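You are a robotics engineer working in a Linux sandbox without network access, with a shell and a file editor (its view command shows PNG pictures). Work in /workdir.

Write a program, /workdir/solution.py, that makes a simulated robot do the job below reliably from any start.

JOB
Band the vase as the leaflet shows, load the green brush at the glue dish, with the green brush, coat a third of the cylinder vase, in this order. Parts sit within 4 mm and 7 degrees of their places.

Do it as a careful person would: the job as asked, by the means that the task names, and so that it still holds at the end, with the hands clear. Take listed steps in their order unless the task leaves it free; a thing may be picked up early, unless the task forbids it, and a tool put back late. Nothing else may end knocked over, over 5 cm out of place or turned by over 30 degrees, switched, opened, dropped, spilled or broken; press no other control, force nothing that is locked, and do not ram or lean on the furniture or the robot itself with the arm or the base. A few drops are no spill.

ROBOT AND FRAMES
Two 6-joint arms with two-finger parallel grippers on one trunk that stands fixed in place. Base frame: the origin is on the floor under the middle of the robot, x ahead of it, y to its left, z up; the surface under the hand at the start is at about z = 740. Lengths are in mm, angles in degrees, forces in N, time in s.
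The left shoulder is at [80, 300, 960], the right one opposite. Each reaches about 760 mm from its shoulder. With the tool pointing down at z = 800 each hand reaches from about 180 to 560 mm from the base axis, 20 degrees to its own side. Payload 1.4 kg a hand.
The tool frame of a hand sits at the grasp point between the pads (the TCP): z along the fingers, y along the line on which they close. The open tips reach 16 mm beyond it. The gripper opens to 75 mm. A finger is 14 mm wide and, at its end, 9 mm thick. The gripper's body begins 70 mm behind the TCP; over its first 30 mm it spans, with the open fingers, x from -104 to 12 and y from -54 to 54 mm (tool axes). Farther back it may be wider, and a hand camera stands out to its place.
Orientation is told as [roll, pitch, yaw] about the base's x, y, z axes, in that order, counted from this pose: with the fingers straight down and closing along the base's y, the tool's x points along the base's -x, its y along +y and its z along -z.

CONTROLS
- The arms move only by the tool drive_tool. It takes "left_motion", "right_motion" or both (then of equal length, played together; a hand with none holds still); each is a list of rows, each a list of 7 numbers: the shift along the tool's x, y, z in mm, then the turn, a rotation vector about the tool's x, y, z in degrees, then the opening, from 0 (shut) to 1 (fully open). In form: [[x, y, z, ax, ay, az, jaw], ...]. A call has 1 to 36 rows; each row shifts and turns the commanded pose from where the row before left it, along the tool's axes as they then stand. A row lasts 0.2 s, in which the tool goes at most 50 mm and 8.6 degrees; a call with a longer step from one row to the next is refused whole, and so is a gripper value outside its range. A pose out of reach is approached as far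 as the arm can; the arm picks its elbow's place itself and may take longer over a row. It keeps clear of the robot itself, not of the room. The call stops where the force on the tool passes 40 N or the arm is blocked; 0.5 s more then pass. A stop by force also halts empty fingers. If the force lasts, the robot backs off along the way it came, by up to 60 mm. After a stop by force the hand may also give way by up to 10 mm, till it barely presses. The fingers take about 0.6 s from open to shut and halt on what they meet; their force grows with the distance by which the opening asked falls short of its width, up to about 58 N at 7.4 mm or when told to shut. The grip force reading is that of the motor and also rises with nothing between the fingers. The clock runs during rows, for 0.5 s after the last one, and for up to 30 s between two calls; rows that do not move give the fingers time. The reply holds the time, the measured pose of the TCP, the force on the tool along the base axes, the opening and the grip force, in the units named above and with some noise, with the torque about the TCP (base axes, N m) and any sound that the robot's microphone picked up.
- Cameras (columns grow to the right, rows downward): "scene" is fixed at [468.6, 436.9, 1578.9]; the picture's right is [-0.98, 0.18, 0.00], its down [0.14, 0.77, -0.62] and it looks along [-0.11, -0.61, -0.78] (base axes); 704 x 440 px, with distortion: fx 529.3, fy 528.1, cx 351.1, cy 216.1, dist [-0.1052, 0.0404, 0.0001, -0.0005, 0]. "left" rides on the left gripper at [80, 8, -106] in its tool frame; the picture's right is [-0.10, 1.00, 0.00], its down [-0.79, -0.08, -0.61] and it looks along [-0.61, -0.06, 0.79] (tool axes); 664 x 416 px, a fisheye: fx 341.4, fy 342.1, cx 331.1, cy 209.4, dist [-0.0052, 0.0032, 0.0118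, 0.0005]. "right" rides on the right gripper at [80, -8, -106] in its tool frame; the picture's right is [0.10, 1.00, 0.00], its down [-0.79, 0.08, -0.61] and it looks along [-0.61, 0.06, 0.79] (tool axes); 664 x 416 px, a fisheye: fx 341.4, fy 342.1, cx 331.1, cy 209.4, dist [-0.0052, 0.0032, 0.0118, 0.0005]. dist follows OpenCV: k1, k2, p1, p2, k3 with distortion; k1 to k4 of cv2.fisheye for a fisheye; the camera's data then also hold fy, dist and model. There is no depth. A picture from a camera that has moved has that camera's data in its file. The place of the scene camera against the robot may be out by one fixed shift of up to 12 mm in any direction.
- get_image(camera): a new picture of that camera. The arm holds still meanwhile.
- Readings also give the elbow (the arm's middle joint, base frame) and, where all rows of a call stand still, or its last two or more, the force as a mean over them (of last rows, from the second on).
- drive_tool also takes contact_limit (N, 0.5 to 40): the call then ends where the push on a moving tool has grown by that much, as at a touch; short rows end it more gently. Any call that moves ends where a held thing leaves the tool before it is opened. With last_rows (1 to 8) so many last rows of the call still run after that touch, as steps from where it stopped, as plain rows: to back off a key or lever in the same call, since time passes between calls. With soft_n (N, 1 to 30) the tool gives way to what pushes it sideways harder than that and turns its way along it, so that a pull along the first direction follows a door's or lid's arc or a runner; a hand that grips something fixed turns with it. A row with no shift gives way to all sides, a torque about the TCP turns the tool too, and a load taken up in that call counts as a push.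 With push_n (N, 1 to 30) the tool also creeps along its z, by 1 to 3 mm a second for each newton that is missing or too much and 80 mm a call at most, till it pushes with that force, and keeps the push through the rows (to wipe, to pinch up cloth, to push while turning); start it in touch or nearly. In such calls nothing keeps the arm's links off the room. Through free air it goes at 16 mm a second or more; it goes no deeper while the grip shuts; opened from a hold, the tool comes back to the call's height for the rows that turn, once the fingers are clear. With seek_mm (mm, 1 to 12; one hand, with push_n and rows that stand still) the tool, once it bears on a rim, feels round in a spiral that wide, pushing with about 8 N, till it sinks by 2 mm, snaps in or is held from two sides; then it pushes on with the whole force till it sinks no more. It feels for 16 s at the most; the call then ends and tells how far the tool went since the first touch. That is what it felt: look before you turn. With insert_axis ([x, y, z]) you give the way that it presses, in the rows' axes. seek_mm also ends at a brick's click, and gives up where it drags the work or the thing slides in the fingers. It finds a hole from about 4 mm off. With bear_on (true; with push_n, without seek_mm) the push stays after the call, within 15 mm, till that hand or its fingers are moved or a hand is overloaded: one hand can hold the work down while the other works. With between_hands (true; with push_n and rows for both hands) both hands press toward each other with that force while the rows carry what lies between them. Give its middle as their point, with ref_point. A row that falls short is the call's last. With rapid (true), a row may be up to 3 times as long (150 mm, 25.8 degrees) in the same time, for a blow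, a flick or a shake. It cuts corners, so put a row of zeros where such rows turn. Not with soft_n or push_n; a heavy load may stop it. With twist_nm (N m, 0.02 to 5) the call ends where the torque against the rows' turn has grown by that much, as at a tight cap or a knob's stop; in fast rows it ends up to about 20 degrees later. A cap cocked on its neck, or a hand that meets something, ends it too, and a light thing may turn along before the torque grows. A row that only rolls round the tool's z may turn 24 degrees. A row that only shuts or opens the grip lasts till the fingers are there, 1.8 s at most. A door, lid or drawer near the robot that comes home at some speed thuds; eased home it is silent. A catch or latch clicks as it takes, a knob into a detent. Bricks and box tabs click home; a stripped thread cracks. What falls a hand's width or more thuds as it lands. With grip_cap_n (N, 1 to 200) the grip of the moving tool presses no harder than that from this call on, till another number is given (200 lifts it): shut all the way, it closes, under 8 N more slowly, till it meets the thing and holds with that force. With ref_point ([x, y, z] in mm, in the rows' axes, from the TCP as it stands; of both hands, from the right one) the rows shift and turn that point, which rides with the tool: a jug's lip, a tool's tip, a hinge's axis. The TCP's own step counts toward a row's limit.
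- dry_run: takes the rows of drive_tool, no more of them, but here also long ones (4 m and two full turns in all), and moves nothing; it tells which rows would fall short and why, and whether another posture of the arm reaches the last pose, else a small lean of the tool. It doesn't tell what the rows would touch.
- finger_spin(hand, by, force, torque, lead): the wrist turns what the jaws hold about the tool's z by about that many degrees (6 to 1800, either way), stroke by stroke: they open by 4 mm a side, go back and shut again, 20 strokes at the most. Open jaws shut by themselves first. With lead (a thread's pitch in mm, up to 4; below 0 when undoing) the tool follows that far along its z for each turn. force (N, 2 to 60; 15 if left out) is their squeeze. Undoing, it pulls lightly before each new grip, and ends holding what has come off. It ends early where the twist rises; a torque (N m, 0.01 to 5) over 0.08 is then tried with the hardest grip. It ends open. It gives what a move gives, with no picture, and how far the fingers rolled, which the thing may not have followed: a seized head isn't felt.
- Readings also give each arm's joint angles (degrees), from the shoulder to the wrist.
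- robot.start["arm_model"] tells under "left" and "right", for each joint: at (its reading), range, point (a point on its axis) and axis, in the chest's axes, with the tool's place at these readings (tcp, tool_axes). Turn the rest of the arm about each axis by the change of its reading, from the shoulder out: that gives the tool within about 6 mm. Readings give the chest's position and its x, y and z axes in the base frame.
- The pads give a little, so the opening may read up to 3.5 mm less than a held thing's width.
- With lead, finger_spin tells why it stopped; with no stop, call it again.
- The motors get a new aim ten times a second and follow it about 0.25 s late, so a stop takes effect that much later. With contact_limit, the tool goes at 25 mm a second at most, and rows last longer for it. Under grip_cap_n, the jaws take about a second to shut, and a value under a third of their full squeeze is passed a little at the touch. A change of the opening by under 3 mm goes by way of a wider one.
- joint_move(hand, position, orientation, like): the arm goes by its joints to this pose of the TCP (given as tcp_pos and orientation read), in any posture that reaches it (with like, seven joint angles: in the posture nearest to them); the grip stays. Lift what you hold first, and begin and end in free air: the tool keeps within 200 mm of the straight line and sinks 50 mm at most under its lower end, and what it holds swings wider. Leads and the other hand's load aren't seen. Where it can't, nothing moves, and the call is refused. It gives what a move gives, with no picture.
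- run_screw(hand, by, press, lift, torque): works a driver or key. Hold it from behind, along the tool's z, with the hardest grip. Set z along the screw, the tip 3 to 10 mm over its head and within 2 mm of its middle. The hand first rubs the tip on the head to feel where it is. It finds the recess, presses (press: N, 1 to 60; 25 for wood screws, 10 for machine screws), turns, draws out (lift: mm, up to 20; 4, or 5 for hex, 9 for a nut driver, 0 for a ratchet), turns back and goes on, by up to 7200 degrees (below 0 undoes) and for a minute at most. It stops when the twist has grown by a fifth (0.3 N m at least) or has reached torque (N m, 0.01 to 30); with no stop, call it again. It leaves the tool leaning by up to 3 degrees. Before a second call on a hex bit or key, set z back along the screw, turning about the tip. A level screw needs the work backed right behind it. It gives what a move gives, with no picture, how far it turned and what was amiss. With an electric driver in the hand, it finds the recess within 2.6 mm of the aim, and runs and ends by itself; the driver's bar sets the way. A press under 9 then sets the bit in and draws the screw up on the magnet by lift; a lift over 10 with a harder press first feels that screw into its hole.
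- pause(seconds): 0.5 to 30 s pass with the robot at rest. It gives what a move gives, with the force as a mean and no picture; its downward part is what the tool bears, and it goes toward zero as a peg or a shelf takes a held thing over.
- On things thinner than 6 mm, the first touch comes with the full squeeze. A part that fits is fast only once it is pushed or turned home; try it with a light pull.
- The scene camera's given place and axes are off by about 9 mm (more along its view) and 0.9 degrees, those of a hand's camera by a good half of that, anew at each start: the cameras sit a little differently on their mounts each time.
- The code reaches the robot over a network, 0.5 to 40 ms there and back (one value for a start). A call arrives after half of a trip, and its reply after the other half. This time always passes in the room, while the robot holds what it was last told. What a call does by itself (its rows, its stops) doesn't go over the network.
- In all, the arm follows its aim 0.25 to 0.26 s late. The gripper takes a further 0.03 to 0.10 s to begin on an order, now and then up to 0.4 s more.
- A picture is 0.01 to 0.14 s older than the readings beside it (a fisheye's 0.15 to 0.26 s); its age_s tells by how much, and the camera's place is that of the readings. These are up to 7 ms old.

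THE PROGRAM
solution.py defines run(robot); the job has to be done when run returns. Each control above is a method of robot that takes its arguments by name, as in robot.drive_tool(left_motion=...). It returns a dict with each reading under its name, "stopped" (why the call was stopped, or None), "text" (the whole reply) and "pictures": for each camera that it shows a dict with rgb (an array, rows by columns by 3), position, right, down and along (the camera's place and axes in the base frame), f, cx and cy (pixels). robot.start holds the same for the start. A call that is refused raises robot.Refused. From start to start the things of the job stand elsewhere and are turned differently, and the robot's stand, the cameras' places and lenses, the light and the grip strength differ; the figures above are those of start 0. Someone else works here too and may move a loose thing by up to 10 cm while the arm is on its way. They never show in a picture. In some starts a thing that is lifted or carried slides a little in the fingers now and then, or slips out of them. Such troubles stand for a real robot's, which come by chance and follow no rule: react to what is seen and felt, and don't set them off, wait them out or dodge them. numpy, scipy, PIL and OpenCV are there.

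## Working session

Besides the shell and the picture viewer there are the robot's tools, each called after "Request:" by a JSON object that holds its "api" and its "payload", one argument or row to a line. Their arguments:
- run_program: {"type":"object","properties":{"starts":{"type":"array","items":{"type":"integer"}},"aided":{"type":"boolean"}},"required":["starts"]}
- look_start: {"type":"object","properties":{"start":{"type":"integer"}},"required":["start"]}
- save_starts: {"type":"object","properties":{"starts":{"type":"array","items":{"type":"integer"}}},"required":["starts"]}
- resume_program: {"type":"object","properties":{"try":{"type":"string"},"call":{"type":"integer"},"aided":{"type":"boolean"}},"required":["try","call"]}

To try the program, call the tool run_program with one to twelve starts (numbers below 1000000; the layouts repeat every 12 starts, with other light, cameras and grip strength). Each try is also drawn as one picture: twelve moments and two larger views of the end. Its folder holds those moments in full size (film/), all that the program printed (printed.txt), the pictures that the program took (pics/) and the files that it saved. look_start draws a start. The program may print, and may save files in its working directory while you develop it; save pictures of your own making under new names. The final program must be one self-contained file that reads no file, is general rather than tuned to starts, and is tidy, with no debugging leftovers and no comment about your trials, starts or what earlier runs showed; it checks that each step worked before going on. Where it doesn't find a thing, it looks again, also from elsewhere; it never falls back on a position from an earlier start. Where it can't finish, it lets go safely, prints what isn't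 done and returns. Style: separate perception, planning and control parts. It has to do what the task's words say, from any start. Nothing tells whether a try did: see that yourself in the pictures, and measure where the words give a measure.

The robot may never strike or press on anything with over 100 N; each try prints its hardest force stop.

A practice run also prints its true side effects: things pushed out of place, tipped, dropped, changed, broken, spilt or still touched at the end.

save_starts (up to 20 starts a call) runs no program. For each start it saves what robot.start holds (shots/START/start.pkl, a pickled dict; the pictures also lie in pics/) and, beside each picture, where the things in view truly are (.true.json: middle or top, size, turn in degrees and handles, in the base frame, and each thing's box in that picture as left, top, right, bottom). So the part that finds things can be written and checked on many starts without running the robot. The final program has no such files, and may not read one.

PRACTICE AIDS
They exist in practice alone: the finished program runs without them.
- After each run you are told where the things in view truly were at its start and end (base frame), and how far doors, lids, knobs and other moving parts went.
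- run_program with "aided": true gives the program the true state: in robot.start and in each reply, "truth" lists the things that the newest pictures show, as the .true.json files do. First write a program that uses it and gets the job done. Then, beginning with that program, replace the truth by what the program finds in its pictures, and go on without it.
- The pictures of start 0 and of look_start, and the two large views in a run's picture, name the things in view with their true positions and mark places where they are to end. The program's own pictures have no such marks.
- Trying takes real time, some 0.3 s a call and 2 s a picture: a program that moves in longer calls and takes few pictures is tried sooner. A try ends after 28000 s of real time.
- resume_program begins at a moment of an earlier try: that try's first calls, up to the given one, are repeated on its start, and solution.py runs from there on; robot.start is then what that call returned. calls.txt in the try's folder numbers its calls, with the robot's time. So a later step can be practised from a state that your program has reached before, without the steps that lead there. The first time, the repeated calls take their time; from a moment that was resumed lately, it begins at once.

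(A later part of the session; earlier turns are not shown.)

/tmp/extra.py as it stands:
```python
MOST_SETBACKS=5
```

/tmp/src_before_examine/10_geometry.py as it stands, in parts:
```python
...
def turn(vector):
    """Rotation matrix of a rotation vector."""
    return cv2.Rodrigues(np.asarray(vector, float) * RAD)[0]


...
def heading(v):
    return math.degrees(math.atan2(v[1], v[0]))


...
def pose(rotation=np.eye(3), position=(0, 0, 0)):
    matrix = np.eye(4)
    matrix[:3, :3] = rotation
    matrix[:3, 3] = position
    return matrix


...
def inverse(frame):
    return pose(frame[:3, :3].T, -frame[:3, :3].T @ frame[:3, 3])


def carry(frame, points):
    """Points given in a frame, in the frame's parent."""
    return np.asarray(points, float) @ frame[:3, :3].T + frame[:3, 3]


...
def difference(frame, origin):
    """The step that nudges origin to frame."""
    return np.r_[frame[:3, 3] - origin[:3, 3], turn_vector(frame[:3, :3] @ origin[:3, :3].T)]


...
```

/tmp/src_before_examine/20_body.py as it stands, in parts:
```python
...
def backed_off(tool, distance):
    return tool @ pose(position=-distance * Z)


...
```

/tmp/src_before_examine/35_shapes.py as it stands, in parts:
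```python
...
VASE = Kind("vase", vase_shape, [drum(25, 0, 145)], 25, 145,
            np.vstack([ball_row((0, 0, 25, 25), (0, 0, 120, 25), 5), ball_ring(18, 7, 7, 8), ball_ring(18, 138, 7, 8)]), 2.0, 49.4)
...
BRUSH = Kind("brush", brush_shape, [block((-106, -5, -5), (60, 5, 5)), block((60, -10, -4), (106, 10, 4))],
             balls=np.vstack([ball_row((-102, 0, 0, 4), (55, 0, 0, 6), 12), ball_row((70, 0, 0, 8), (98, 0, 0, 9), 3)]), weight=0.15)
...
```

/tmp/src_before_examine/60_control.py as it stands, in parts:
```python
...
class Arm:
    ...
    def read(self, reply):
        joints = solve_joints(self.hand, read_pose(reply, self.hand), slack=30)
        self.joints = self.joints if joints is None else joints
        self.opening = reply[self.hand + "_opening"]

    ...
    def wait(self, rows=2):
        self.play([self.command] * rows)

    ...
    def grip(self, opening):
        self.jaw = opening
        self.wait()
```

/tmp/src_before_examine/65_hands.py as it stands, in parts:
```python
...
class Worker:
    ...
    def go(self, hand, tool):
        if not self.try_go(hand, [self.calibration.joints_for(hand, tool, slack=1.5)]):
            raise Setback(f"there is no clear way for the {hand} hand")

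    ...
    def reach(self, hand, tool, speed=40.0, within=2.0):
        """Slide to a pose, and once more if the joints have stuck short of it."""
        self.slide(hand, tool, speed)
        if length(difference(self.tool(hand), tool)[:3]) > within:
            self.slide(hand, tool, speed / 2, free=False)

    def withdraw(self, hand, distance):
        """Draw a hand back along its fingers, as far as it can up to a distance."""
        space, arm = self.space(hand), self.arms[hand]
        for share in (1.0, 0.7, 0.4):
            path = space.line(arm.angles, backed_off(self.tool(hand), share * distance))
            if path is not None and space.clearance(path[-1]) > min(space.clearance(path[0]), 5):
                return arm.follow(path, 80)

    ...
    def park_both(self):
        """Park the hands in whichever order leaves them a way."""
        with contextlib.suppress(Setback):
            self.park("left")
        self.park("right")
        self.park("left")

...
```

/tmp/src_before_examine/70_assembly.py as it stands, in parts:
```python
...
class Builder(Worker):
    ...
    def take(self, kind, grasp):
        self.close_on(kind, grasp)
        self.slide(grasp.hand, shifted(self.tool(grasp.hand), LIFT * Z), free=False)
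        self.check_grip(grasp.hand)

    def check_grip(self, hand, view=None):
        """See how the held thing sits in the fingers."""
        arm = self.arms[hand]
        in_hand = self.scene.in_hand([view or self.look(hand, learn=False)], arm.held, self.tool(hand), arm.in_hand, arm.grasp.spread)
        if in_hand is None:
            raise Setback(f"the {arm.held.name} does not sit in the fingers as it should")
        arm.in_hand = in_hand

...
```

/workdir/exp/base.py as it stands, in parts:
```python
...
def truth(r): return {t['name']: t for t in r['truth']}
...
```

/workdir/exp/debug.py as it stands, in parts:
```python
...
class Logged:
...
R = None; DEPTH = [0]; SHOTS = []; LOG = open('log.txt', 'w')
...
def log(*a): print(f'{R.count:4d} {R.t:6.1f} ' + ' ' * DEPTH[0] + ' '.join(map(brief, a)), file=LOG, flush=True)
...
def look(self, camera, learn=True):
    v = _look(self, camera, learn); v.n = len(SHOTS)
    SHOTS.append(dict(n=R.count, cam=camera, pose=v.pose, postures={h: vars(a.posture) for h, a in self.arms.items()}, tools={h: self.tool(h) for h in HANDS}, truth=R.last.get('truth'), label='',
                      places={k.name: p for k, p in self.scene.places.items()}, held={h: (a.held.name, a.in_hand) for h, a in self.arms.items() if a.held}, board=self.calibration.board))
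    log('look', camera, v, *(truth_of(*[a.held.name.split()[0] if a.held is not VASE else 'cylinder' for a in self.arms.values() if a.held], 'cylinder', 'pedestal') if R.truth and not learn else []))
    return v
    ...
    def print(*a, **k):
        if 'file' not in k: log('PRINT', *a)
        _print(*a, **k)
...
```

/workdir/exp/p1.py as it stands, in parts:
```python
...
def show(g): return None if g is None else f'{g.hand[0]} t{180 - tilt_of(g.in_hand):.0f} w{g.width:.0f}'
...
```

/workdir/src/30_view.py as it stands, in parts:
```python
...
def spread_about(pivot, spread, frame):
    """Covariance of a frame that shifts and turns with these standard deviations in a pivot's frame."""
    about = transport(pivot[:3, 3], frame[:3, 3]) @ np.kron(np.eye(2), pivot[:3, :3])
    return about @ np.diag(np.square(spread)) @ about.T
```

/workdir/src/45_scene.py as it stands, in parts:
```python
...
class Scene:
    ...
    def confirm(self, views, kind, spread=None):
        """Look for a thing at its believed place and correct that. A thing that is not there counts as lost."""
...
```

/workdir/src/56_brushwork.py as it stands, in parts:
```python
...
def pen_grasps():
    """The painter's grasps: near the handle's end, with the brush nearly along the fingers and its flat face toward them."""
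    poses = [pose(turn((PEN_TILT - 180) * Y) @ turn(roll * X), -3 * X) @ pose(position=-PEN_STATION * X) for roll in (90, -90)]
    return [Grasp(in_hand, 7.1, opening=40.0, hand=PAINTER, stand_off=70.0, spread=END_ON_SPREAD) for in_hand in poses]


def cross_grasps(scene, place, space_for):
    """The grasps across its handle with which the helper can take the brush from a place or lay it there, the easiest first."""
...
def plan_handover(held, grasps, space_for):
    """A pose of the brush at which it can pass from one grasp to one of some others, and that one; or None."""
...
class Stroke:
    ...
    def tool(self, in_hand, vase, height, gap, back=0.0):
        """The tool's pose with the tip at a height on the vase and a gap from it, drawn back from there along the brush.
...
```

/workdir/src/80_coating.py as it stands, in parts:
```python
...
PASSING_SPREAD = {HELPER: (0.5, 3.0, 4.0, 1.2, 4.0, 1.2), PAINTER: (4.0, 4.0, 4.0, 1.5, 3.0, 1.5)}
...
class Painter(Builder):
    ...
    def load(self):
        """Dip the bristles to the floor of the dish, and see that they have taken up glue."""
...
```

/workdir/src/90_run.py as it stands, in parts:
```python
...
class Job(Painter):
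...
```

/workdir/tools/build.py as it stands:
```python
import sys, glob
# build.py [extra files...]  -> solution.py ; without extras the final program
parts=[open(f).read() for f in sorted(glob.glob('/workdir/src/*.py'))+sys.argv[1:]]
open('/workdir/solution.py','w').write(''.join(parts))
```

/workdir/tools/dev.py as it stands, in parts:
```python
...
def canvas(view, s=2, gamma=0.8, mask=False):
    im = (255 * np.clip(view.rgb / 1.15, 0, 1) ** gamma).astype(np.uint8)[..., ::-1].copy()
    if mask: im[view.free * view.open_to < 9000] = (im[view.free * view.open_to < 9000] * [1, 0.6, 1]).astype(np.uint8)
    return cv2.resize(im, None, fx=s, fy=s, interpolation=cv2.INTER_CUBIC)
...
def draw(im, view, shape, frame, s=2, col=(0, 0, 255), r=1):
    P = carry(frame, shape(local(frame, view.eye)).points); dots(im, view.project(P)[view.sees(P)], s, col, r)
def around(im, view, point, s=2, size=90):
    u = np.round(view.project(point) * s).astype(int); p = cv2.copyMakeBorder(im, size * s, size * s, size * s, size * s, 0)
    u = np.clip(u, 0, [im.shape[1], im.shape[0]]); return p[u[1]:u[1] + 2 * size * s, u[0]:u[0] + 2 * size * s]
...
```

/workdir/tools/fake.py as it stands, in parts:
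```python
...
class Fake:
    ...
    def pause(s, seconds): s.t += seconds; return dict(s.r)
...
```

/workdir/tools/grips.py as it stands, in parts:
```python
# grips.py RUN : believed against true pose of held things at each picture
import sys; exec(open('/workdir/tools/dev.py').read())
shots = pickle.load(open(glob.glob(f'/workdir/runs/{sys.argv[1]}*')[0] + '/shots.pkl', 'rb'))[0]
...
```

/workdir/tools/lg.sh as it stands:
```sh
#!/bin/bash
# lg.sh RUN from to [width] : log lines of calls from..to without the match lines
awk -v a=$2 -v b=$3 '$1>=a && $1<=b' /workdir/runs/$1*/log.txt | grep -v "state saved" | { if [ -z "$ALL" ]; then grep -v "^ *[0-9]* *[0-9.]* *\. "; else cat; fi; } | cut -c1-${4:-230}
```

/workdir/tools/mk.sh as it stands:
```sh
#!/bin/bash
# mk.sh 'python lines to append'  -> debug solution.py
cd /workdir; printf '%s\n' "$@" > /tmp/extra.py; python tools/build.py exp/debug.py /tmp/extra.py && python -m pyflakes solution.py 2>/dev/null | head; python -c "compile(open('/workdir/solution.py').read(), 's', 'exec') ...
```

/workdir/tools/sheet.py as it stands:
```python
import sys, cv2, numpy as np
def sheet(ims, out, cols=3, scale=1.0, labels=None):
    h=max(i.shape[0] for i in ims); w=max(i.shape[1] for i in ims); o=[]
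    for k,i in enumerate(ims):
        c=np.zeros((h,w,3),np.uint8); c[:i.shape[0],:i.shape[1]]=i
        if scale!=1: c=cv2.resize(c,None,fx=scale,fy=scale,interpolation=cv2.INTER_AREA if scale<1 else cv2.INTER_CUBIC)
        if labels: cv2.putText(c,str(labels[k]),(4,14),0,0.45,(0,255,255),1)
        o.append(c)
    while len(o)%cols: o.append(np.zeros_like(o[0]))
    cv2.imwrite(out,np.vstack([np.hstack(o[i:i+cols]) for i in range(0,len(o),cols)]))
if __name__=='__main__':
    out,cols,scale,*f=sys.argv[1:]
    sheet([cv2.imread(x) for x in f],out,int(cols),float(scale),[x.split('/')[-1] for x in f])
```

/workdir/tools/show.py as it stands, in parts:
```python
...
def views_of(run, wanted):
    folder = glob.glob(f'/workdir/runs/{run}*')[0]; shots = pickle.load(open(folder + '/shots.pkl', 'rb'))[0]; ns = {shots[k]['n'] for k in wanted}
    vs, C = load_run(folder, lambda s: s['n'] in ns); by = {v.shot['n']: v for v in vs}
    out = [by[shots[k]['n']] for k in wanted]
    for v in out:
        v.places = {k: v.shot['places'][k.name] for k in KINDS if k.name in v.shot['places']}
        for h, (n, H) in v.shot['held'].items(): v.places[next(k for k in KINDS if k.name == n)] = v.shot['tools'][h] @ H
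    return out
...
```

View /tmp/a.png

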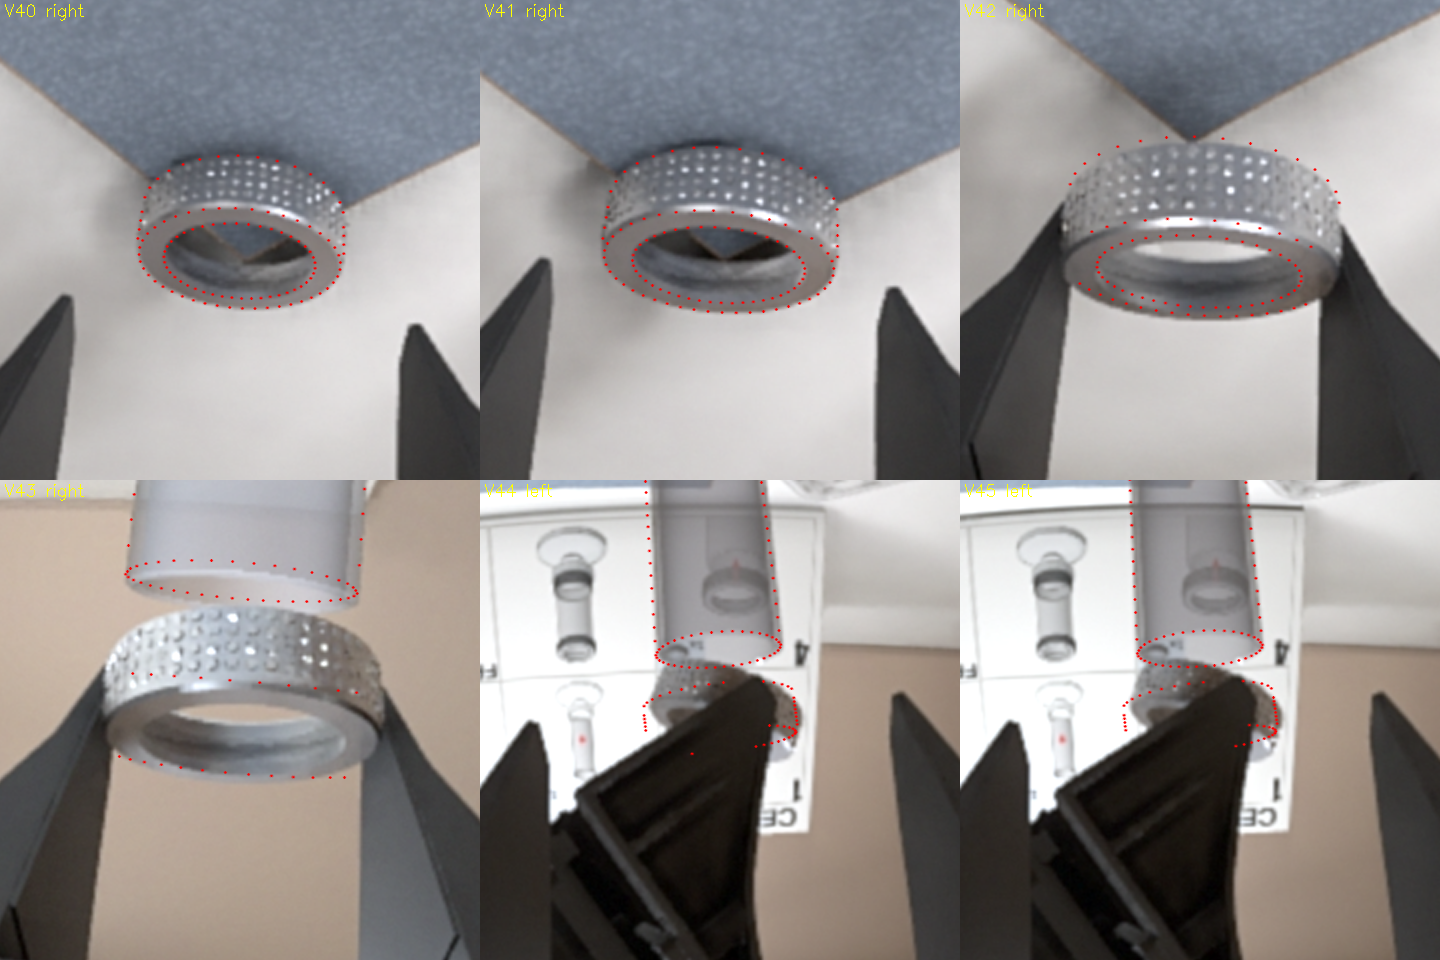

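```bash
cd /workdir; cat > /tmp/x1.py <<'EOF'
RESUME='/workdir/runs/033_start66/state_100.pkl'
def work(self):
    self.park_both()
    place = self.scene.places[BRUSH]
    grasp = cross_grasps(self.scene, place, self.empty_space)[0]
    self.take(BRUSH, grasp)
    R_, L_ = self.arms['right'], self.arms['left']
    frame, pen = plan_handover(replace(R_.grasp, in_hand=R_.in_hand), pen_grasps(), self.empty_space)
    self.go('right', frame @ inverse(R_.in_hand)); self.check_grip('right')
    self.scene.places[BRUSH] = self.tool('right') @ R_.in_hand
    L_.grip(40)
    aim = lambda roll=0: self.scene.places[BRUSH] @ pose(turn(roll * X)) @ inverse(pen.in_hand)
    self.go('left', backed_off(aim(), 50)); self.confirm([self.look('left')], BRUSH, spread_about(self.tool('right'), PASSING_SPREAD['right'], self.scene.places[BRUSH]))
    def tr():
        self.look('left', learn=False); t = next(t for k, t in R.truth.items() if 'green' in k); return t
    for roll in (0, -15, -30, -45, -60, -75, -90, -45, 0, 15, 30, 45):
        try: self.reach('left', aim(roll))
        except Setback: log('no', roll); continue
        L_.grip(0); a = L_.opening; L_.wait(10); log('ROLL', roll, a, L_.opening, 'right', R_.opening, 'got', difference(self.tool('left'), aim(roll)))
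        L_.grip(22)
    log(str(tr()))
    self.reach('left', aim(12)); L_.grip(0); R_.grip(34); self.withdraw('right', 70)
    for k in range(6):
        t = tr(); log('HOLD', L_.opening, str(t['centre']), t['tilt'], t['yaw']); self.robot.pause(seconds=30); L_.wait()
Job.work = work
EOF
tools/mk.sh "$(cat /tmp/x1.py)"
```

```text
(no output)
```

Request:
{"api": "resume_program", "payload": {
  "try": "033_start66",
  "call": 100,
  "aided": true
}}

```text
start 66: the program ran to its end; ended at 522 s after 89 calls; force stops 0; side effects: dressed brush is still touched; picture: runs/034_start66/film.png
truly, at the start (base frame, mm): glass pedestal middle [498.0, -143.0, 780.0], turned 44.0 degrees; cylinder vase middle [679.0, -11.0, 820.0], turned -92.0 degrees; wide rhinestone band middle [320.0, -114.0, 758.0], turned 10.0 degrees; lipped rhinestone band middle [395.0, -222.0, 756.0], turned 24.0 degrees; green brush middle [449.0, 10.0, 771.0], turned -141.0 degrees; glue dish middle [718.0, 174.0, 753.0], turned 173.0 degrees; vase project board middle [490.0, -59.0, 756.0], turned -141.0 degrees; vase leaflet middle [701.0, -213.0, 873.0], turned -134.0 degrees
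truly, at the end (base frame, mm): glass pedestal middle [498.0, -143.0, 780.0], turned 44.0 degrees; cylinder vase middle [498.0, -143.0, 870.0], turned -92.0 degrees; wide rhinestone band middle [498.0, -143.0, 822.0], turned -11.0 degrees; lipped rhinestone band middle [498.0, -143.0, 938.0], turned 44.0 degrees; green brush middle [304.0, 81.0, 884.0], turned -88.0 degrees; glue dish middle [718.0, 174.0, 753.0], turned 173.0 degrees; vase project board middle [490.0, -59.0, 756.0], turned -141.0 degrees
sim time 522.4 calls 189 pics 12 cpu 13
```

```bash
cd /workdir; grep "ROLL\|HOLD\|no \|name" runs/034_start66/log.txt | cut -c1-330
```

```text
 119  238.3 ROLL 0 7.40 7.40 right 10.40 got [-0.95  1.21 -0.4   0.23 -0.3  -0.33]
 123  245.4 ROLL -15 7.20 7.20 right 10.40 got [ 0.5  -0.21 -0.11 -0.03  0.01 -0.24]
 127  252.4 ROLL -30 7.10 7.10 right 10.40 got [-0.43 -0.3   0.38 -0.19 -0.    0.05]
 131  259.5 ROLL -45 6.70 6.70 right 10.40 got [ 0.68 -0.19  0.95 -0.55  0.28  0.2 ]
 135  266.6 ROLL -60 6.70 6.70 right 10.30 got [ 2.04 -0.57 -0.04 -0.33 -0.11  0.21]
 140  274.9 ROLL -75 7.20 7.20 right 10.40 got [ 3.9   0.24  1.85  0.13 -0.83 -0.12]
 144  282.0 ROLL -90 7.80 7.80 right 10.30 got [ 2.18 -0.04  0.45 -0.17 -0.33  0.02]
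 149  292.8 ROLL -45 6.80 6.80 right 10.40 got [ 0.07 -0.18  1.56 -0.72  0.21  0.32]
 153  302.4 ROLL 0 7.40 7.40 right 10.40 got [-0.4  -0.86  0.23 -0.22  0.04  0.16]
 157  309.4 ROLL 15 7.00 7.00 right 10.40 got [ 0.48 -0.05  1.08 -0.24 -0.12 -0.08]
 161  316.5 ROLL 30 7.00 7.00 right 10.40 got [-0.24 -0.17 -0.27 -0.21  0.1   0.05]
 165  323.6 ROLL 45 6.70 6.60 right 10.40 got [ 0.46 -0.4   0.26  0.24 -0.41 -0.21]
 167  324.7 {'name': 'green brush', 'centre': [302.0, 80.0, 884.0], 'size': [212.0, 21.0, 12.0], 'yaw': -89.0, 'tilt': 34, 'foot_top_z': [825.0, 943.0]}
 172  333.3 HOLD 7.30 [302.0, 80.0, 884.0] 33 -89.00
 175  364.8 HOLD 7.30 [303.0, 81.0, 884.0] 33 -89.00
 178  396.4 HOLD 7.30 [304.0, 81.0, 884.0] 33 -89.00
 181  427.9 HOLD 7.30 [304.0, 81.0, 884.0] 33 -89.00
 184  459.4 HOLD 7.30 [304.0, 81.0, 884.0] 33 -88.00
 187  490.9 HOLD 7.30 [304.0, 81.0, 884.0] 33 -88.00
```

```bash
cd /workdir; cat > /tmp/v.py <<'EOF'
import sys; sys.argv=['x']; __name__='m'
exec(open('/workdir/tools/show.py').read())
tiles=[]
for run,ks in (('033_start62',[12,13,14]),('033_start64',[8]),('033_start65',[19]),('033_start66',[8])):
    for v,k in zip(views_of(run,ks),ks):
        im=canvas(v,1,mask=True); draw(im,v,VASE.shape,v.places[VASE],1,(0,0,255),0.8); cv2.putText(im,f'{run[-2:]} V{k}',(4,16),0,0.55,(0,255,255),1); tiles.append(im[:,80:-80])
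cv2.imwrite('/tmp/a.png',np.vstack([np.hstack(tiles[:3]),np.hstack(tiles[3:])]))
EOF
python /tmp/v.py; tools/lg.sh 033_start62 31 48 200
```

```text
  31   82.7    grip Arm 75.00 = None 75.10
  32   86.5    go right <491.0,44.5,925.4 t45.4 y-150> = None err [-2.63 -0.77 -2.86 -0.04  0.74  0.05] q [40. 33. 84. 18. 95.  4.]
  33   86.5      (board not matched)
  33   86.5    look right V11
  33   86.5    confirm (V11) vase None = True <575.2,92.9,750.8 t0.3 y0>
  34   89.1    slide right <530.0,66.3,884.9 t45.2 y-150> 60 = None err [-2.02 -0.2  -2.47 -0.43  0.25 -0.12] q [39. 46. 72. 17. 95.  3.]
  35   89.1      (board not matched)
  35   89.1    look right V12
  35   89.1    confirm (V12) vase None = True <575.2,93.2,750.5 t0.6 y-0>
  36   92.4    slide right <573.6,91.7,834.2 t45.5 y-150> 40.00 = None err [ 1.13  1.23  2.19  0.17 -0.18  0.14] q [38. 63. 50. 20. 94.  2.]
  37   93.7    slide right <573.6,91.7,834.2 t45.5 y-150> 20.00 = None err [ 0.81  0.84  1.95  0.11 -0.06  0.23] q [38. 63. 50. 20. 94.  2.]
  38   95.4    grip Arm 0 = None 49.20
  39   97.5   slide right <574.5,92.3,871.0 t45.6 y-150> = None err [ 4.08  2.89  4.41  0.83 -0.93  0.01] q [38. 62. 44. 26. 94.  2.]
  40   97.5   look right V13 glas:[525.0, -76.0, 780.0]t0 cyli:[575.0, 93.0, 821.0]t0
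  40   97.5   in_hand (V13) vase <578.6,95.2,875.4 t46.8 y-150> <60.4,0.0,60.6 t45.1 y-141> (2.50 1.00 2.50 1.50 4.00 1.50) = <63.9,0.4,59.5 t46.2 y-140>
  42  102.6  go right <530.6,-73.7,920.7 t45.6 y-160> = None err [12.38  3.85 23.66  1.65 -4.29 -0.05] q [26. 26. 94. 10. 93.  1.]
  43  102.6  look right V14 glas:[525.0, -76.0, 780.0]t0 cyli:[542.0, -71.0, 885.0]t2
  43  102.6  in_hand (V14) vase <543.0,-69.9,944.3 t50.2 y-160> <63.9,0.4,59.5 t46.2 y-140> (2.50 1.00 2.50 1.50 4.00 1.50) = <64.9,0.2,57.0 t47.6 y-139>
  43  102.6  > watch left [528.22 -74.27 811.38] (<530.6,-73.6,883.7 t47.0 y-160> <475.7,-93.9,938.3 t47.0 y-160>)
  45  106.9   look left V15
  45  106.9  watch = V15
  45  106.9  confirm (V15) pedestal None = True <525.3,-73.6,749.8 t0.5 y0>
  45  106.9  > insert right
  45  106.9   > line_up right [0. 0. 0.]
  46  106.9    look left V16 glas:[525.0, -76.0, 780.0]t0 cyli:[542.0, -71.0, 885.0]t2
  47  106.9    look right V17 glas:[525.0, -76.0, 780.0]t0 cyli:[542.0, -71.0, 885.0]t2
  47  106.9    measure {left:V16 right:V17} <543.0,-69.9,944.3 t50.2 y-160> 4.00 = None
  47  106.9 PRINT Setback in 'seat the vase': the vase and its seat are not both to be seen.
  47  106.9 > recover
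```

View /tmp/a.png

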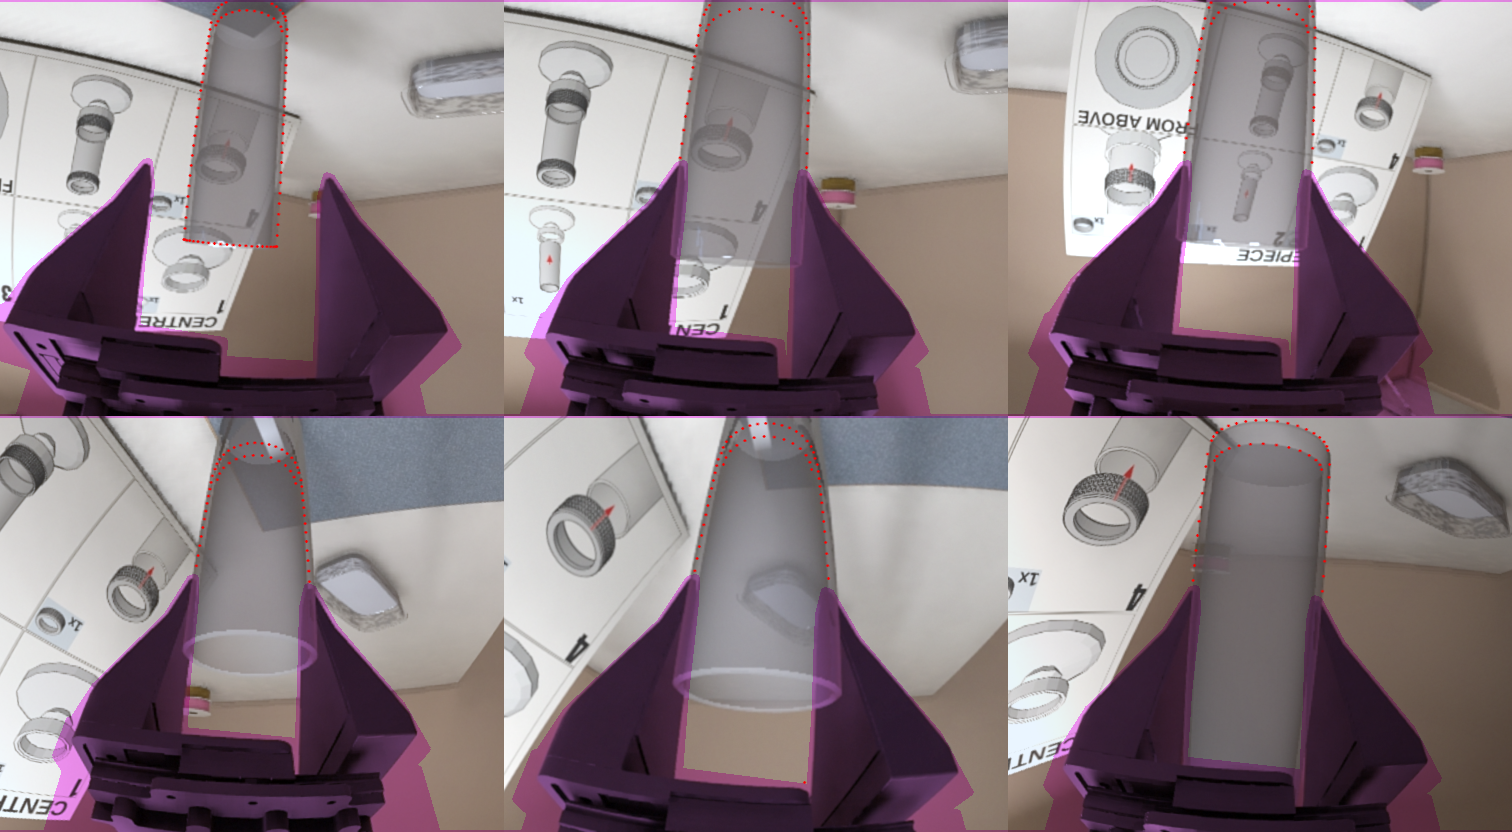

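```bash
cd /workdir; cat > /tmp/v.py <<'EOF'
import sys; sys.argv=['x']; __name__='m'
exec(open('/workdir/tools/show.py').read())
tiles=[]
for run,ks in (('033_start67',[55,56,61,65,69]),('033_start69',[61,65,72,75,82]),('033_start70',[56,62,63,69,76]),('033_start66',[49,67,70,77,88])):
    for v,k in zip(views_of(run,ks),ks):
        im=canvas(v,3); P=v.places[BRUSH]; im=around(im,v,carry(P,40*X),3,48).copy(); cv2.putText(im,f'{run[-2:]} V{k}',(4,16),0,0.55,(0,255,255),1); tiles.append(im)
cv2.imwrite('/tmp/a.png',np.vstack([np.hstack(tiles[k:k+5]) for k in range(0,20,5)]))
EOF
python /tmp/v.py
```

```text
(no output)
```

View /tmp/a.png

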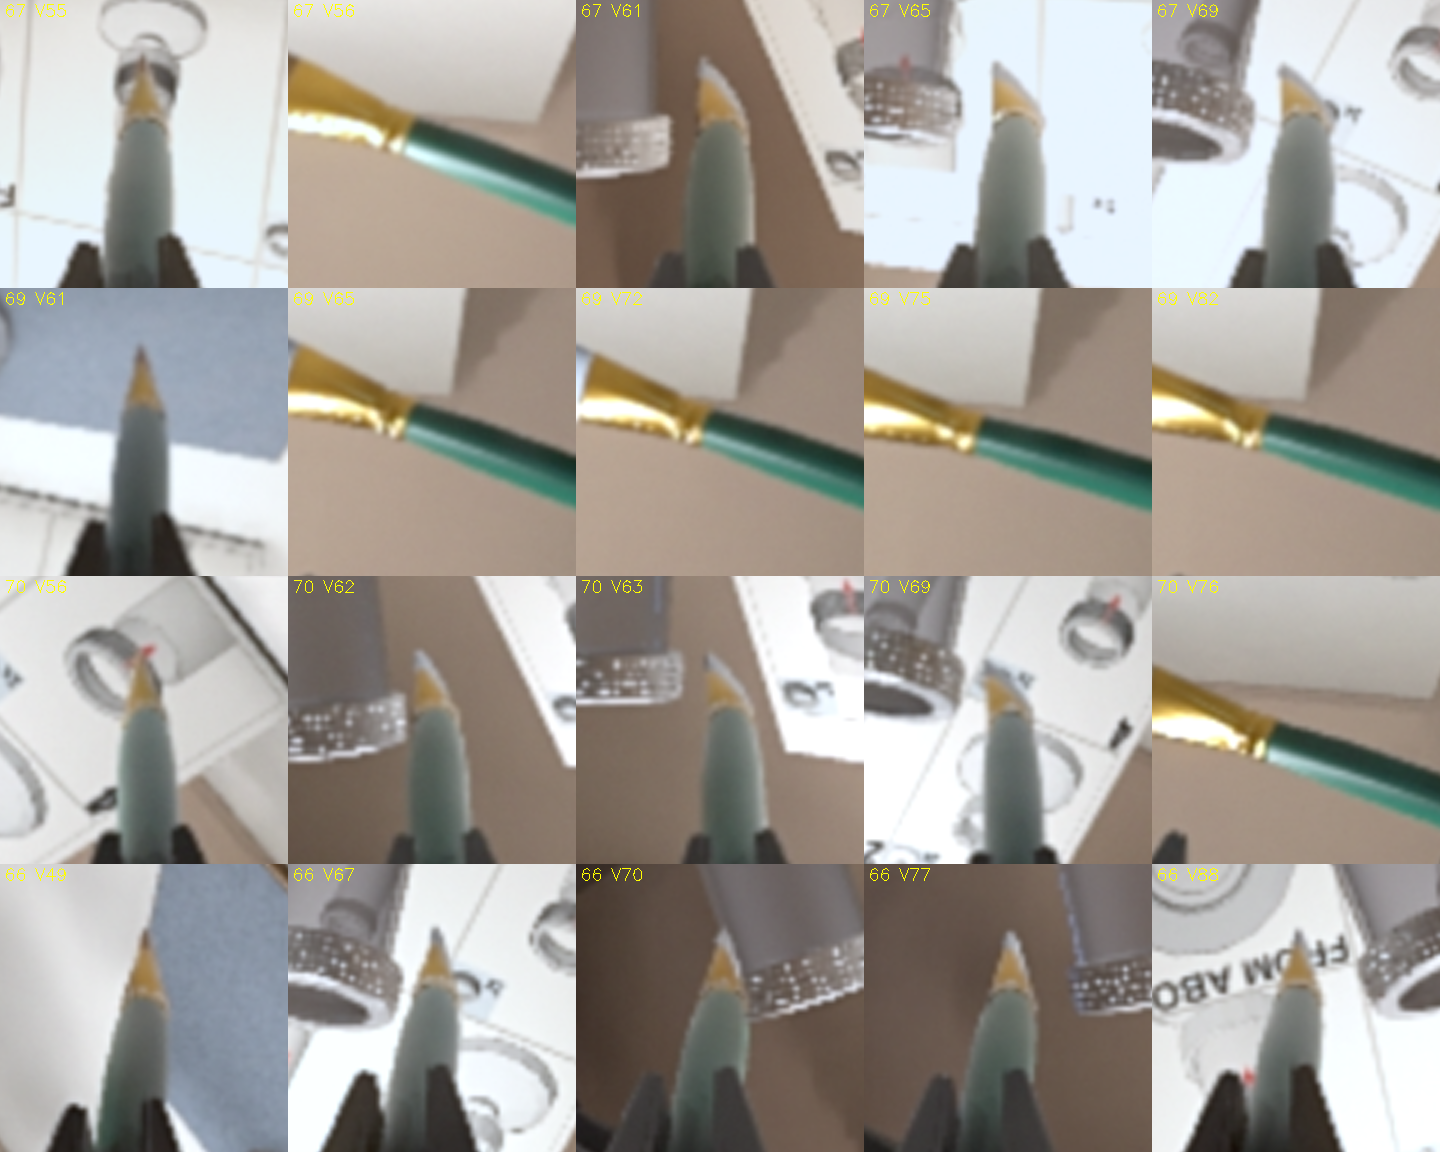

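```bash
cd /workdir; grep -h -B3 "SHORT" runs/033_start6[019]/log.txt | grep -v " \. (" | cut -c1-420; grep -l SHORT runs/0[12]*/log.txt runs/03[012]*/log.txt
```

```text
  63  160.3    go right <225.7,-267.5,827.1 t14.5 y-120> = None err [-2.07 -0.29  0.85  0.35  0.32  0.2 ] q [ 27.  10. 137.  47.  95. -35.]
  64  160.3    look right V22
  64  160.3    confirm (V22) wide band None = True <219.5,-275.7,748.1 t0.2 y0>
  65  161.8     SHORT time_s: 161.8 | right hand out of reach, approached as far as the arm can: row 3 (row 3: the arm would meet the robot's body; short by 7.0 mm and 0.0 degrees) | right joints allow a turn about the tool's z of: [120.0, 0.0] | head pan, tilt: [-17.8, 61.4]
--
  74  182.2    slide right <221.8,-271.8,799.9 t15.0 y-120> 60 = None err [-0.87 -0.02  2.17 -0.14 -0.    0.16] q [ 27.  14. 140.  39.  97. -34.]
  75  182.2    look right V24
  75  182.2    confirm (V24) wide band None = True <219.8,-275.7,747.8 t0.2 y0>
  76  183.5     SHORT time_s: 183.5 | right hand out of reach, approached as far as the arm can: row 2 (row 2: the arm would meet the robot's body; short by 8.0 mm and 0.0 degrees) | right joints allow a turn about the tool's z of: [120.0, 0.0] | head pan, tilt: [-17.8, 61.4]
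--
  85  203.3    slide right <221.8,-271.7,800.0 t15.0 y-120> 60 = None err [ 0.18  0.08 -0.47  0.09  0.3  -0.22] q [ 27.  15. 140.  39.  96. -34.]
  86  203.3    look right V26
  86  203.3    confirm (V26) wide band None = True <219.7,-275.7,747.7 t0.1 y0>
  87  204.6     SHORT time_s: 204.6 | right hand out of reach, approached as far as the arm can: row 2 (row 2: the arm would meet the robot's body; short by 3.0 mm and 0.0 degrees) | right joints allow a turn about the tool's z of: [120.0, 0.0] | head pan, tilt: [-17.8, 61.4]
--
  96  223.9    slide right <221.9,-271.8,799.8 t15.0 y-120> 60 = None err [-0.98 -0.52  2.    0.01  0.27 -0.19] q [ 26.  14. 140.  39.  96. -34.]
  97  223.9    look right V28
  97  223.9    confirm (V28) wide band None = True <219.7,-275.8,747.8 t0.1 y0>
  98  225.2     SHORT time_s: 225.2 | right hand out of reach, approached as far as the arm can: row 2 (row 2: the arm would meet the robot's body; short by 9.0 mm and 0.0 degrees) | right joints allow a turn about the tool's z of: [120.0, 0.0] | head pan, tilt: [-17.8, 61.4]
--
  37   87.7    measure {left:V15 right:V16} <457.9,-64.4,889.1 t70.9 y-179> 2.00 = ([ -3.56  -2.98 -11.39] [ 0.35  0.23 -0.03])
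  37   87.7   line_up = ([467.   -64.39 825.78] 11.39)
  38   90.8    SHORT time_s: 90.8 | right hand out of reach, approached as far as the arm can: row 10 (row 10: the arm would meet the other arm; short by 3.0 mm and 0.0 degrees) | right joints allow a turn about the tool's z of: [110.0, 0.0]
--
  77  124.8    measure {left:V33 right:V34} <461.8,-60.8,896.6 t73.1 y173> 2.00 = ([-10.06  -8.35 -19.55] [-1.95  2.3  -0.07])
  79  128.0    slide right <456.3,-65.1,887.5 t70.8 y179> 25 = None err [ 5.21  3.8   9.58  1.81 -2.53 -0.23] q [ 43.  23. 130. -37. 133.  13.]
  79  128.0   line_up = ([473.83 -59.   833.53] 19.55)
  80  130.3    SHORT time_s: 130.3 | right hand out of reach, approached as far as the arm can: row 9 (row 9: the arm would meet the other arm; short by 3.0 mm and 0.0 degrees) | right joints allow a turn about the tool's z of: [100.0, 0.0]
--
  87  184.6   line_up = ([ 515.97 -108.04  952.49] 6.41)
  88  187.8   lower right [ 515.97 -108.04  952.49] 18.41 = 22.76
  88  187.8  insert = 16.35
  89  190.6   SHORT time_s: 190.6 | right hand out of reach, approached as far as the arm can: row 11 (row 11: the arm would meet the other arm; short by 5.0 mm and 0.0 degrees) | right joints allow a turn about the tool's z of: [110.0, 0.0]
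runs/030_start57/log.txt
```

```bash
cd /workdir; grep "glue dish" runs/033_start66/log.txt | grep confirm | cut -c1-150; python - <<'EOF'
import pickle,sys
exec(open('/workdir/tools/dev.py').read())
for run in ('033_start66','033_start61','033_start68','033_start69'):
    shots=pickle.load(open(f'/workdir/runs/{run}/shots.pkl','rb'))[0]; last={}
    for k,s in enumerate(shots):
        for t in s['truth'] or []:
            if any(w in t['name'] for w in ('dish','board','leaflet','pedestal')) or ('wide' in t['name'] and run[-2:]=='69' and k<25):
                key=(t['centre'],t['yaw'])
                if t['name'] not in last or np.abs(np.subtract(last[t['name']][0],key[0])).max()>1.5: print(run,k,s['n'],t['name'],key); last[t['name']]=key
EOF
tools/lg.sh 033_start64 268 312 200
```

```text
  14   24.2   confirm (V1 V2 V3 V4 V5) glue dish = True <723.6,167.3,739.4 t0.2 y173>
 131  268.5   confirm (V52) glue dish None = True <723.0,167.7,739.8 t0.3 y173>
 156  331.4   confirm (V59) glue dish None = True <723.7,166.0,738.9 t0.4 y173>
 226  493.8   confirm (V74) glue dish None = True <727.5,164.4,738.8 t0.4 y174>
 258  565.8   confirm (V82) glue dish None = True <730.5,163.6,738.6 t0.5 y175>
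 303  664.0   confirm (V92) glue dish None = True <732.4,162.6,738.8 t0.5 y176>
 334  739.0   confirm (V100) glue dish None = True <736.8,162.1,738.6 t0.6 y177>
 402  892.1   confirm (V114) glue dish None = True <745.1,159.9,739.9 t0.9 y179>
033_start66 0 3 glass pedestal ([498.0, -143.0, 780.0], 44.0)
033_start66 0 3 glue dish ([718.0, 174.0, 753.0], 173.0)
033_start66 0 3 vase project board ([490.0, -59.0, 756.0], -141.0)
033_start66 1 5 vase leaflet ([701.0, -213.0, 873.0], -134.0)
033_start66 60 162 glue dish ([722.0, 172.0, 753.0], 174.0)
033_start66 75 232 glue dish ([725.0, 171.0, 753.0], 175.0)
033_start66 83 264 glue dish ([728.0, 170.0, 753.0], 176.0)
033_start66 93 309 glue dish ([731.0, 170.0, 753.0], 177.0)
033_start66 101 340 glue dish ([742.0, 164.0, 753.0], 179.0)
033_start66 115 408 glue dish ([753.0, 162.0, 753.0], 180.0)
033_start61 0 3 glass pedestal ([453.0, -74.0, 780.0], -140.0)
033_start61 0 3 glue dish ([709.0, 131.0, 753.0], 20.0)
033_start61 0 3 vase project board ([410.0, -49.0, 756.0], -135.0)
033_start61 0 3 vase leaflet ([630.0, -213.0, 873.0], -135.0)
033_start61 120 347 glue dish ([711.0, 130.0, 753.0], 20.0)
033_start61 138 428 glue dish ([713.0, 129.0, 753.0], 20.0)
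033_start68 0 3 glass pedestal ([498.0, 154.0, 778.0], -48.0)
033_start68 0 3 glue dish ([759.0, 116.0, 753.0], -101.0)
033_start68 0 3 vase project board ([445.0, -85.0, 756.0], -135.0)
033_start68 0 3 vase leaflet ([653.0, -240.0, 873.0], -133.0)
033_start68 8 23 glass pedestal ([498.0, 154.0, 810.0], -48.0)
033_start68 9 25 glass pedestal ([466.0, -120.0, 793.0], -78.0)
033_start68 10 29 glass pedestal ([469.0, -123.0, 780.0], -78.0)
033_start68 117 419 glue dish ([761.0, 115.0, 753.0], -101.0)
033_start69 0 3 glass pedestal ([512.0, -98.0, 780.0], 177.0)
033_start69 0 3 wide rhinestone band ([317.0, -116.0, 758.0], -41.0)
033_start69 0 3 glue dish ([734.0, 169.0, 753.0], -82.0)
033_start69 0 3 vase project board ([493.0, -62.0, 756.0], -138.0)
033_start69 0 3 vase leaflet ([688.0, -264.0, 873.0], -145.0)
033_start69 17 45 wide rhinestone band ([406.0, -128.0, 758.0], -39.0)
033_start69 23 65 wide rhinestone band ([408.0, -127.0, 792.0], -39.0)
033_start69 24 67 wide rhinestone band ([514.0, -101.0, 971.0], -58.0)
 268  496.8    (board not matched)
 268  496.8  look left V109
 268  496.8  check_seat (V108 V109) lipped band = True <431.6,-257.8,932.4 t0.8 y0>
 268  496.8 > take_brush
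 269  501.3  go left <275.0,320.0,985.0 t0.0 y180> = None err [ 0.89  1.21  1.05  0.04  0.29 -0.03] q [  5.  -2. 106.  79.  90.   4.]
 270  506.1  go right <275.0,-320.0,985.0 t0.0 y180> = None err [-0.67  1.44 -3.55  0.15  0.02  0.17] q [ -3.  -5. 109.  74.  90.  -3.]
 270  506.1  plan_handover = (<284.4,56.5,890.0 t79.5 y-78> Grasp(left tilt90 [-13.77   0.    61.06] off70 open40)) cpu7.7
 270  506.1  > take brush Grasp(right tilt49 [-9.3  -0.   12.17] off60 open34)
 270  506.1   > close_on brush Grasp(right tilt49 [-9.3  -0.   12.17] off60 open34)
 271  515.5    grip Arm 34.00 = None 33.50
 272  518.8    go right <285.9,-86.2,822.2 t5.0 y-121> = None err [-0.01  2.36  3.57  0.3  -0.08 -0.21] q [ 48.  22. 115.  36.  89. -12.]
 273  518.8    look right V110
 273  518.8    confirm (V110) brush None = True <292.7,-70.4,746.6 t47.7 y-122>
 274  520.8    slide right <285.4,-83.6,790.2 t7.5 y-122> 60 = None err [ 0.4   0.71 -0.24 -0.2  -0.08 -0.29] q [ 47.  25. 120.  26.  87. -10.]
 275  520.8    look right V111
 275  520.8    confirm (V111) brush None = True <294.4,-70.2,745.3 t48.0 y-122>
 277  524.0    slide right <288.9,-79.5,756.1 t7.6 y-122> 40.00 = None err [-2.64 -2.86 11.11 -0.62 -0.03 -0.19] q [ 47.  29. 121.  22.  88. -11.]
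 278  525.8    slide right <288.9,-79.5,756.1 t7.6 y-122> 20.00 = None err [-1.92 -2.81 11.3  -0.92  0.4  -0.19] q [ 47.  29. 120.  22.  88. -11.]
 279  526.6     STOP stopped in row 1 (right hand): the force on the tool passed its limit at 40 N (the readings are from after the stop); the commanded pose is now the measured one
 279  526.6 PRINT Setback in 'take the brush': the right arm stopped: stopped in row 1 (right hand): the force on the tool passed its limit at 40 N (the readings are from after the stop); the commande
 279  526.6 > recover
 281  528.5  > back_out left
 282  529.9  grip Arm 34.00 = None 33.90
 282  529.9  > back_out right
 283  532.9 > take_brush
 285  537.0  go right <275.0,-320.0,985.0 t0.0 y180> = None err [ 0.58 -6.07  2.78 -2.21  0.6  -0.1 ] q [ -3.  -4. 107.  76.  93.  -3.]
 285  537.0  plan_handover = (<284.4,56.5,890.0 t79.5 y-78> Grasp(left tilt90 [-13.77   0.    61.06] off70 open40)) cpu7.6
 285  537.0  > take brush Grasp(right tilt51 [4.04 0.   9.97] off60 open19)
 285  537.0   > close_on brush Grasp(right tilt51 [4.04 0.   9.97] off60 open19)
 286  545.8    grip Arm 19.00 = None 19.10
 287  549.2    go right <285.1,-85.3,813.1 t18.0 y-122> = None err [-2.31 -5.45 -0.07 -1.06  0.42 -0.32] q [ 46.  13. 131.  18.  86. -12.]
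 288  549.2    look right V112
 288  549.2    confirm (V112) brush None = True <296.5,-74.4,743.4 t43.3 y-133>
 289  551.2    slide right <294.2,-82.2,785.7 t15.9 y-134> 60 = None err [-0.63 -4.16 -1.37 -0.61 -0.05  0.03] q [ 42.  21. 128.  14.  84.  -3.]
 290  551.2    look right V113
 290  551.2    confirm (V113) brush None = True <298.6,-75.3,744.5 t41.4 y-133>
 292  554.3    slide right <300.1,-75.5,755.2 t18.5 y-135> 40.00 = None err [ -7.66 -10.38  12.66  -2.29   0.96  -0.63] q [ 42.  24. 129.  10.  83.  -3.]
 293  556.4    slide right <300.1,-75.5,755.2 t18.5 y-135> 20.00 = None err [ -7.46 -10.04  12.78  -2.52   1.49  -0.88] q [ 42.  25. 128.  11.  82.  -3.]
 294  557.5    grip Arm 0 = None 0.10
 294  557.5 PRINT Setback in 'take the brush': the fingers have not closed on the brush.
 294  557.5 > recover
 296  559.4  > back_out left
 297  561.4  grip Arm 19.00 = None 19.10
 297  561.4  > back_out right
 298  564.4 > locate
 300  568.3  go right <275.0,-320.0,985.0 t0.0 y180> = None err [ 1.39 -1.23  2.31 -1.69 -0.21 -0.05] q [ -3.  -4. 108.  75.  92.  -2.]
 302  571.7  look left V114
 303  575.2  go left <275.0,320.0,985.0 t0.0 y180> = None err [-0.15 -1.12 -1.37  0.11  0.24 -0.05] q [  4.  -2. 107.  78.  90.   3.]
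 305  578.0  look right V115
 307  581.8  go right <275.0,-320.0,985.0 t0.0 y180> = None err [ 0.31 -2.59  2.41 -1.76 -0.14  0.14] q [ -3.  -5. 108.  75.  92.  -3.]
 308  581.8  look scene V116
 308  581.8   search = (M(<302.3,-78.2,746.3 t9.5 y-137> s0.64 n317) M(<302.3,-78.2,746.3 t5.1 y-137> s0.63 n317) M(<301.8,-78.7,746.4 t7.6 y-137> s0.59 n316) M(<289.1,-90.6,745.7 t4.3 y-137> s0.49 n2
 308  581.8   confirm (V114 V115 V116) brush = True <302.4,-78.0,746.4 t40.4 y-137>
 308  581.8  find (V114 V115 V116) (brush) = None {leaflet:<533.2,-260.9,740.0 t0.0 y-136> glue dish:<629.4,31.7,740.0 t0.1 y-22> pedestal:<431.1,-255.3,750.4 t0.8 y0> vase:<431.2,-256.0,800.4 t0.8 y0
 308  581.8 > take_brush
 308  581.8 PRINT Setback in 'take the brush': no hand can take the brush.
 308  581.8 > recover
 310  590.2  > back_out left
 310  590.2  > back_out right
 310  590.2 > take_brush
 310  590.2 PRINT Setback in 'take the brush': no hand can take the brush.
 310  590.2 > recover
 312  592.4  > back_out left
 312  592.4  > back_out right
 312  592.4 PRINT Not done: take the brush; load the brush; coat a third of the vase; check the banded vase.
 312  592.4 PRINT By the glue that has left the bristles, about 0% of the vase is coated.
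 312  592.4 END {leaflet:<533.2,-260.9,740.0 t0.0 y-136> glue dish:<629.4,31.7,740.0 t0.1 y-22> pedestal:<431.1,-255.3,750.4 t0.8 y0> vase:<431.2,-256.0,800.4 t0.8 y0> wide band:<431.3,-256.2,814.4 t0
```

```bash
cd /workdir; cat > /tmp/v.py <<'EOF'
import sys; sys.argv=['x']; __name__='m'
exec(open('/workdir/tools/show.py').read())
tiles=[]
for run,ks in (('033_start64',[110,111,113,115]),):
    for v,k in zip(views_of(run,ks),ks):
        im=canvas(v,1); 
        if BRUSH in v.places: draw(im,v,BRUSH.shape,v.places[BRUSH],1,(0,0,255),0.6)
        draw(im,v,board_shape,v.shot['board'],1,(0,255,0),0.6); cv2.putText(im,f'{run[-2:]} V{k}',(4,16),0,0.55,(0,255,255),1); tiles.append(im)
        print(k,[ (t['name'],t['centre'],t['yaw'],t['tilt']) for t in v.truths.values() if 'board' in t['name'] or 'green' in t['name']], v.shot['board'][:3,3], heading(v.shot['board'][:3,0]))
cv2.imwrite('/tmp/a.png',np.vstack([np.hstack(tiles[:2]),np.hstack(tiles[2:])]))
shots=pickle.load(open('/workdir/runs/033_start64/shots.pkl','rb'))[0]; print([(t['centre'],t['yaw']) for t in shots[0]['truth'] if 'board' in t['name']])
EOF
python /tmp/v.py
```

```text
110 [('green brush', [287.0, -65.0, 749.0], -121.0, 33), ('vase project board', [377.0, -155.0, 756.0], -135.0, 0)] [ 380.73 -163.    748.  ] -135.53397863839524
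111 [('green brush', [287.0, -65.0, 749.0], -121.0, 33), ('vase project board', [377.0, -155.0, 756.0], -135.0, 0)] [ 380.73 -163.    748.  ] -135.53394613801257
113 [('green brush', [294.0, -69.0, 745.0], -132.0, 40), ('vase project board', [377.0, -155.0, 756.0], -135.0, 0)] [ 380.73 -163.    748.  ] -135.53408223322518
115 [('green brush', [298.0, -72.0, 745.0], -136.0, 40), ('vase project board', [377.0, -156.0, 756.0], -135.0, 0)] [ 380.73 -163.    748.  ] -135.53328730245184
[([375.0, -156.0, 756.0], -135.0)]
```

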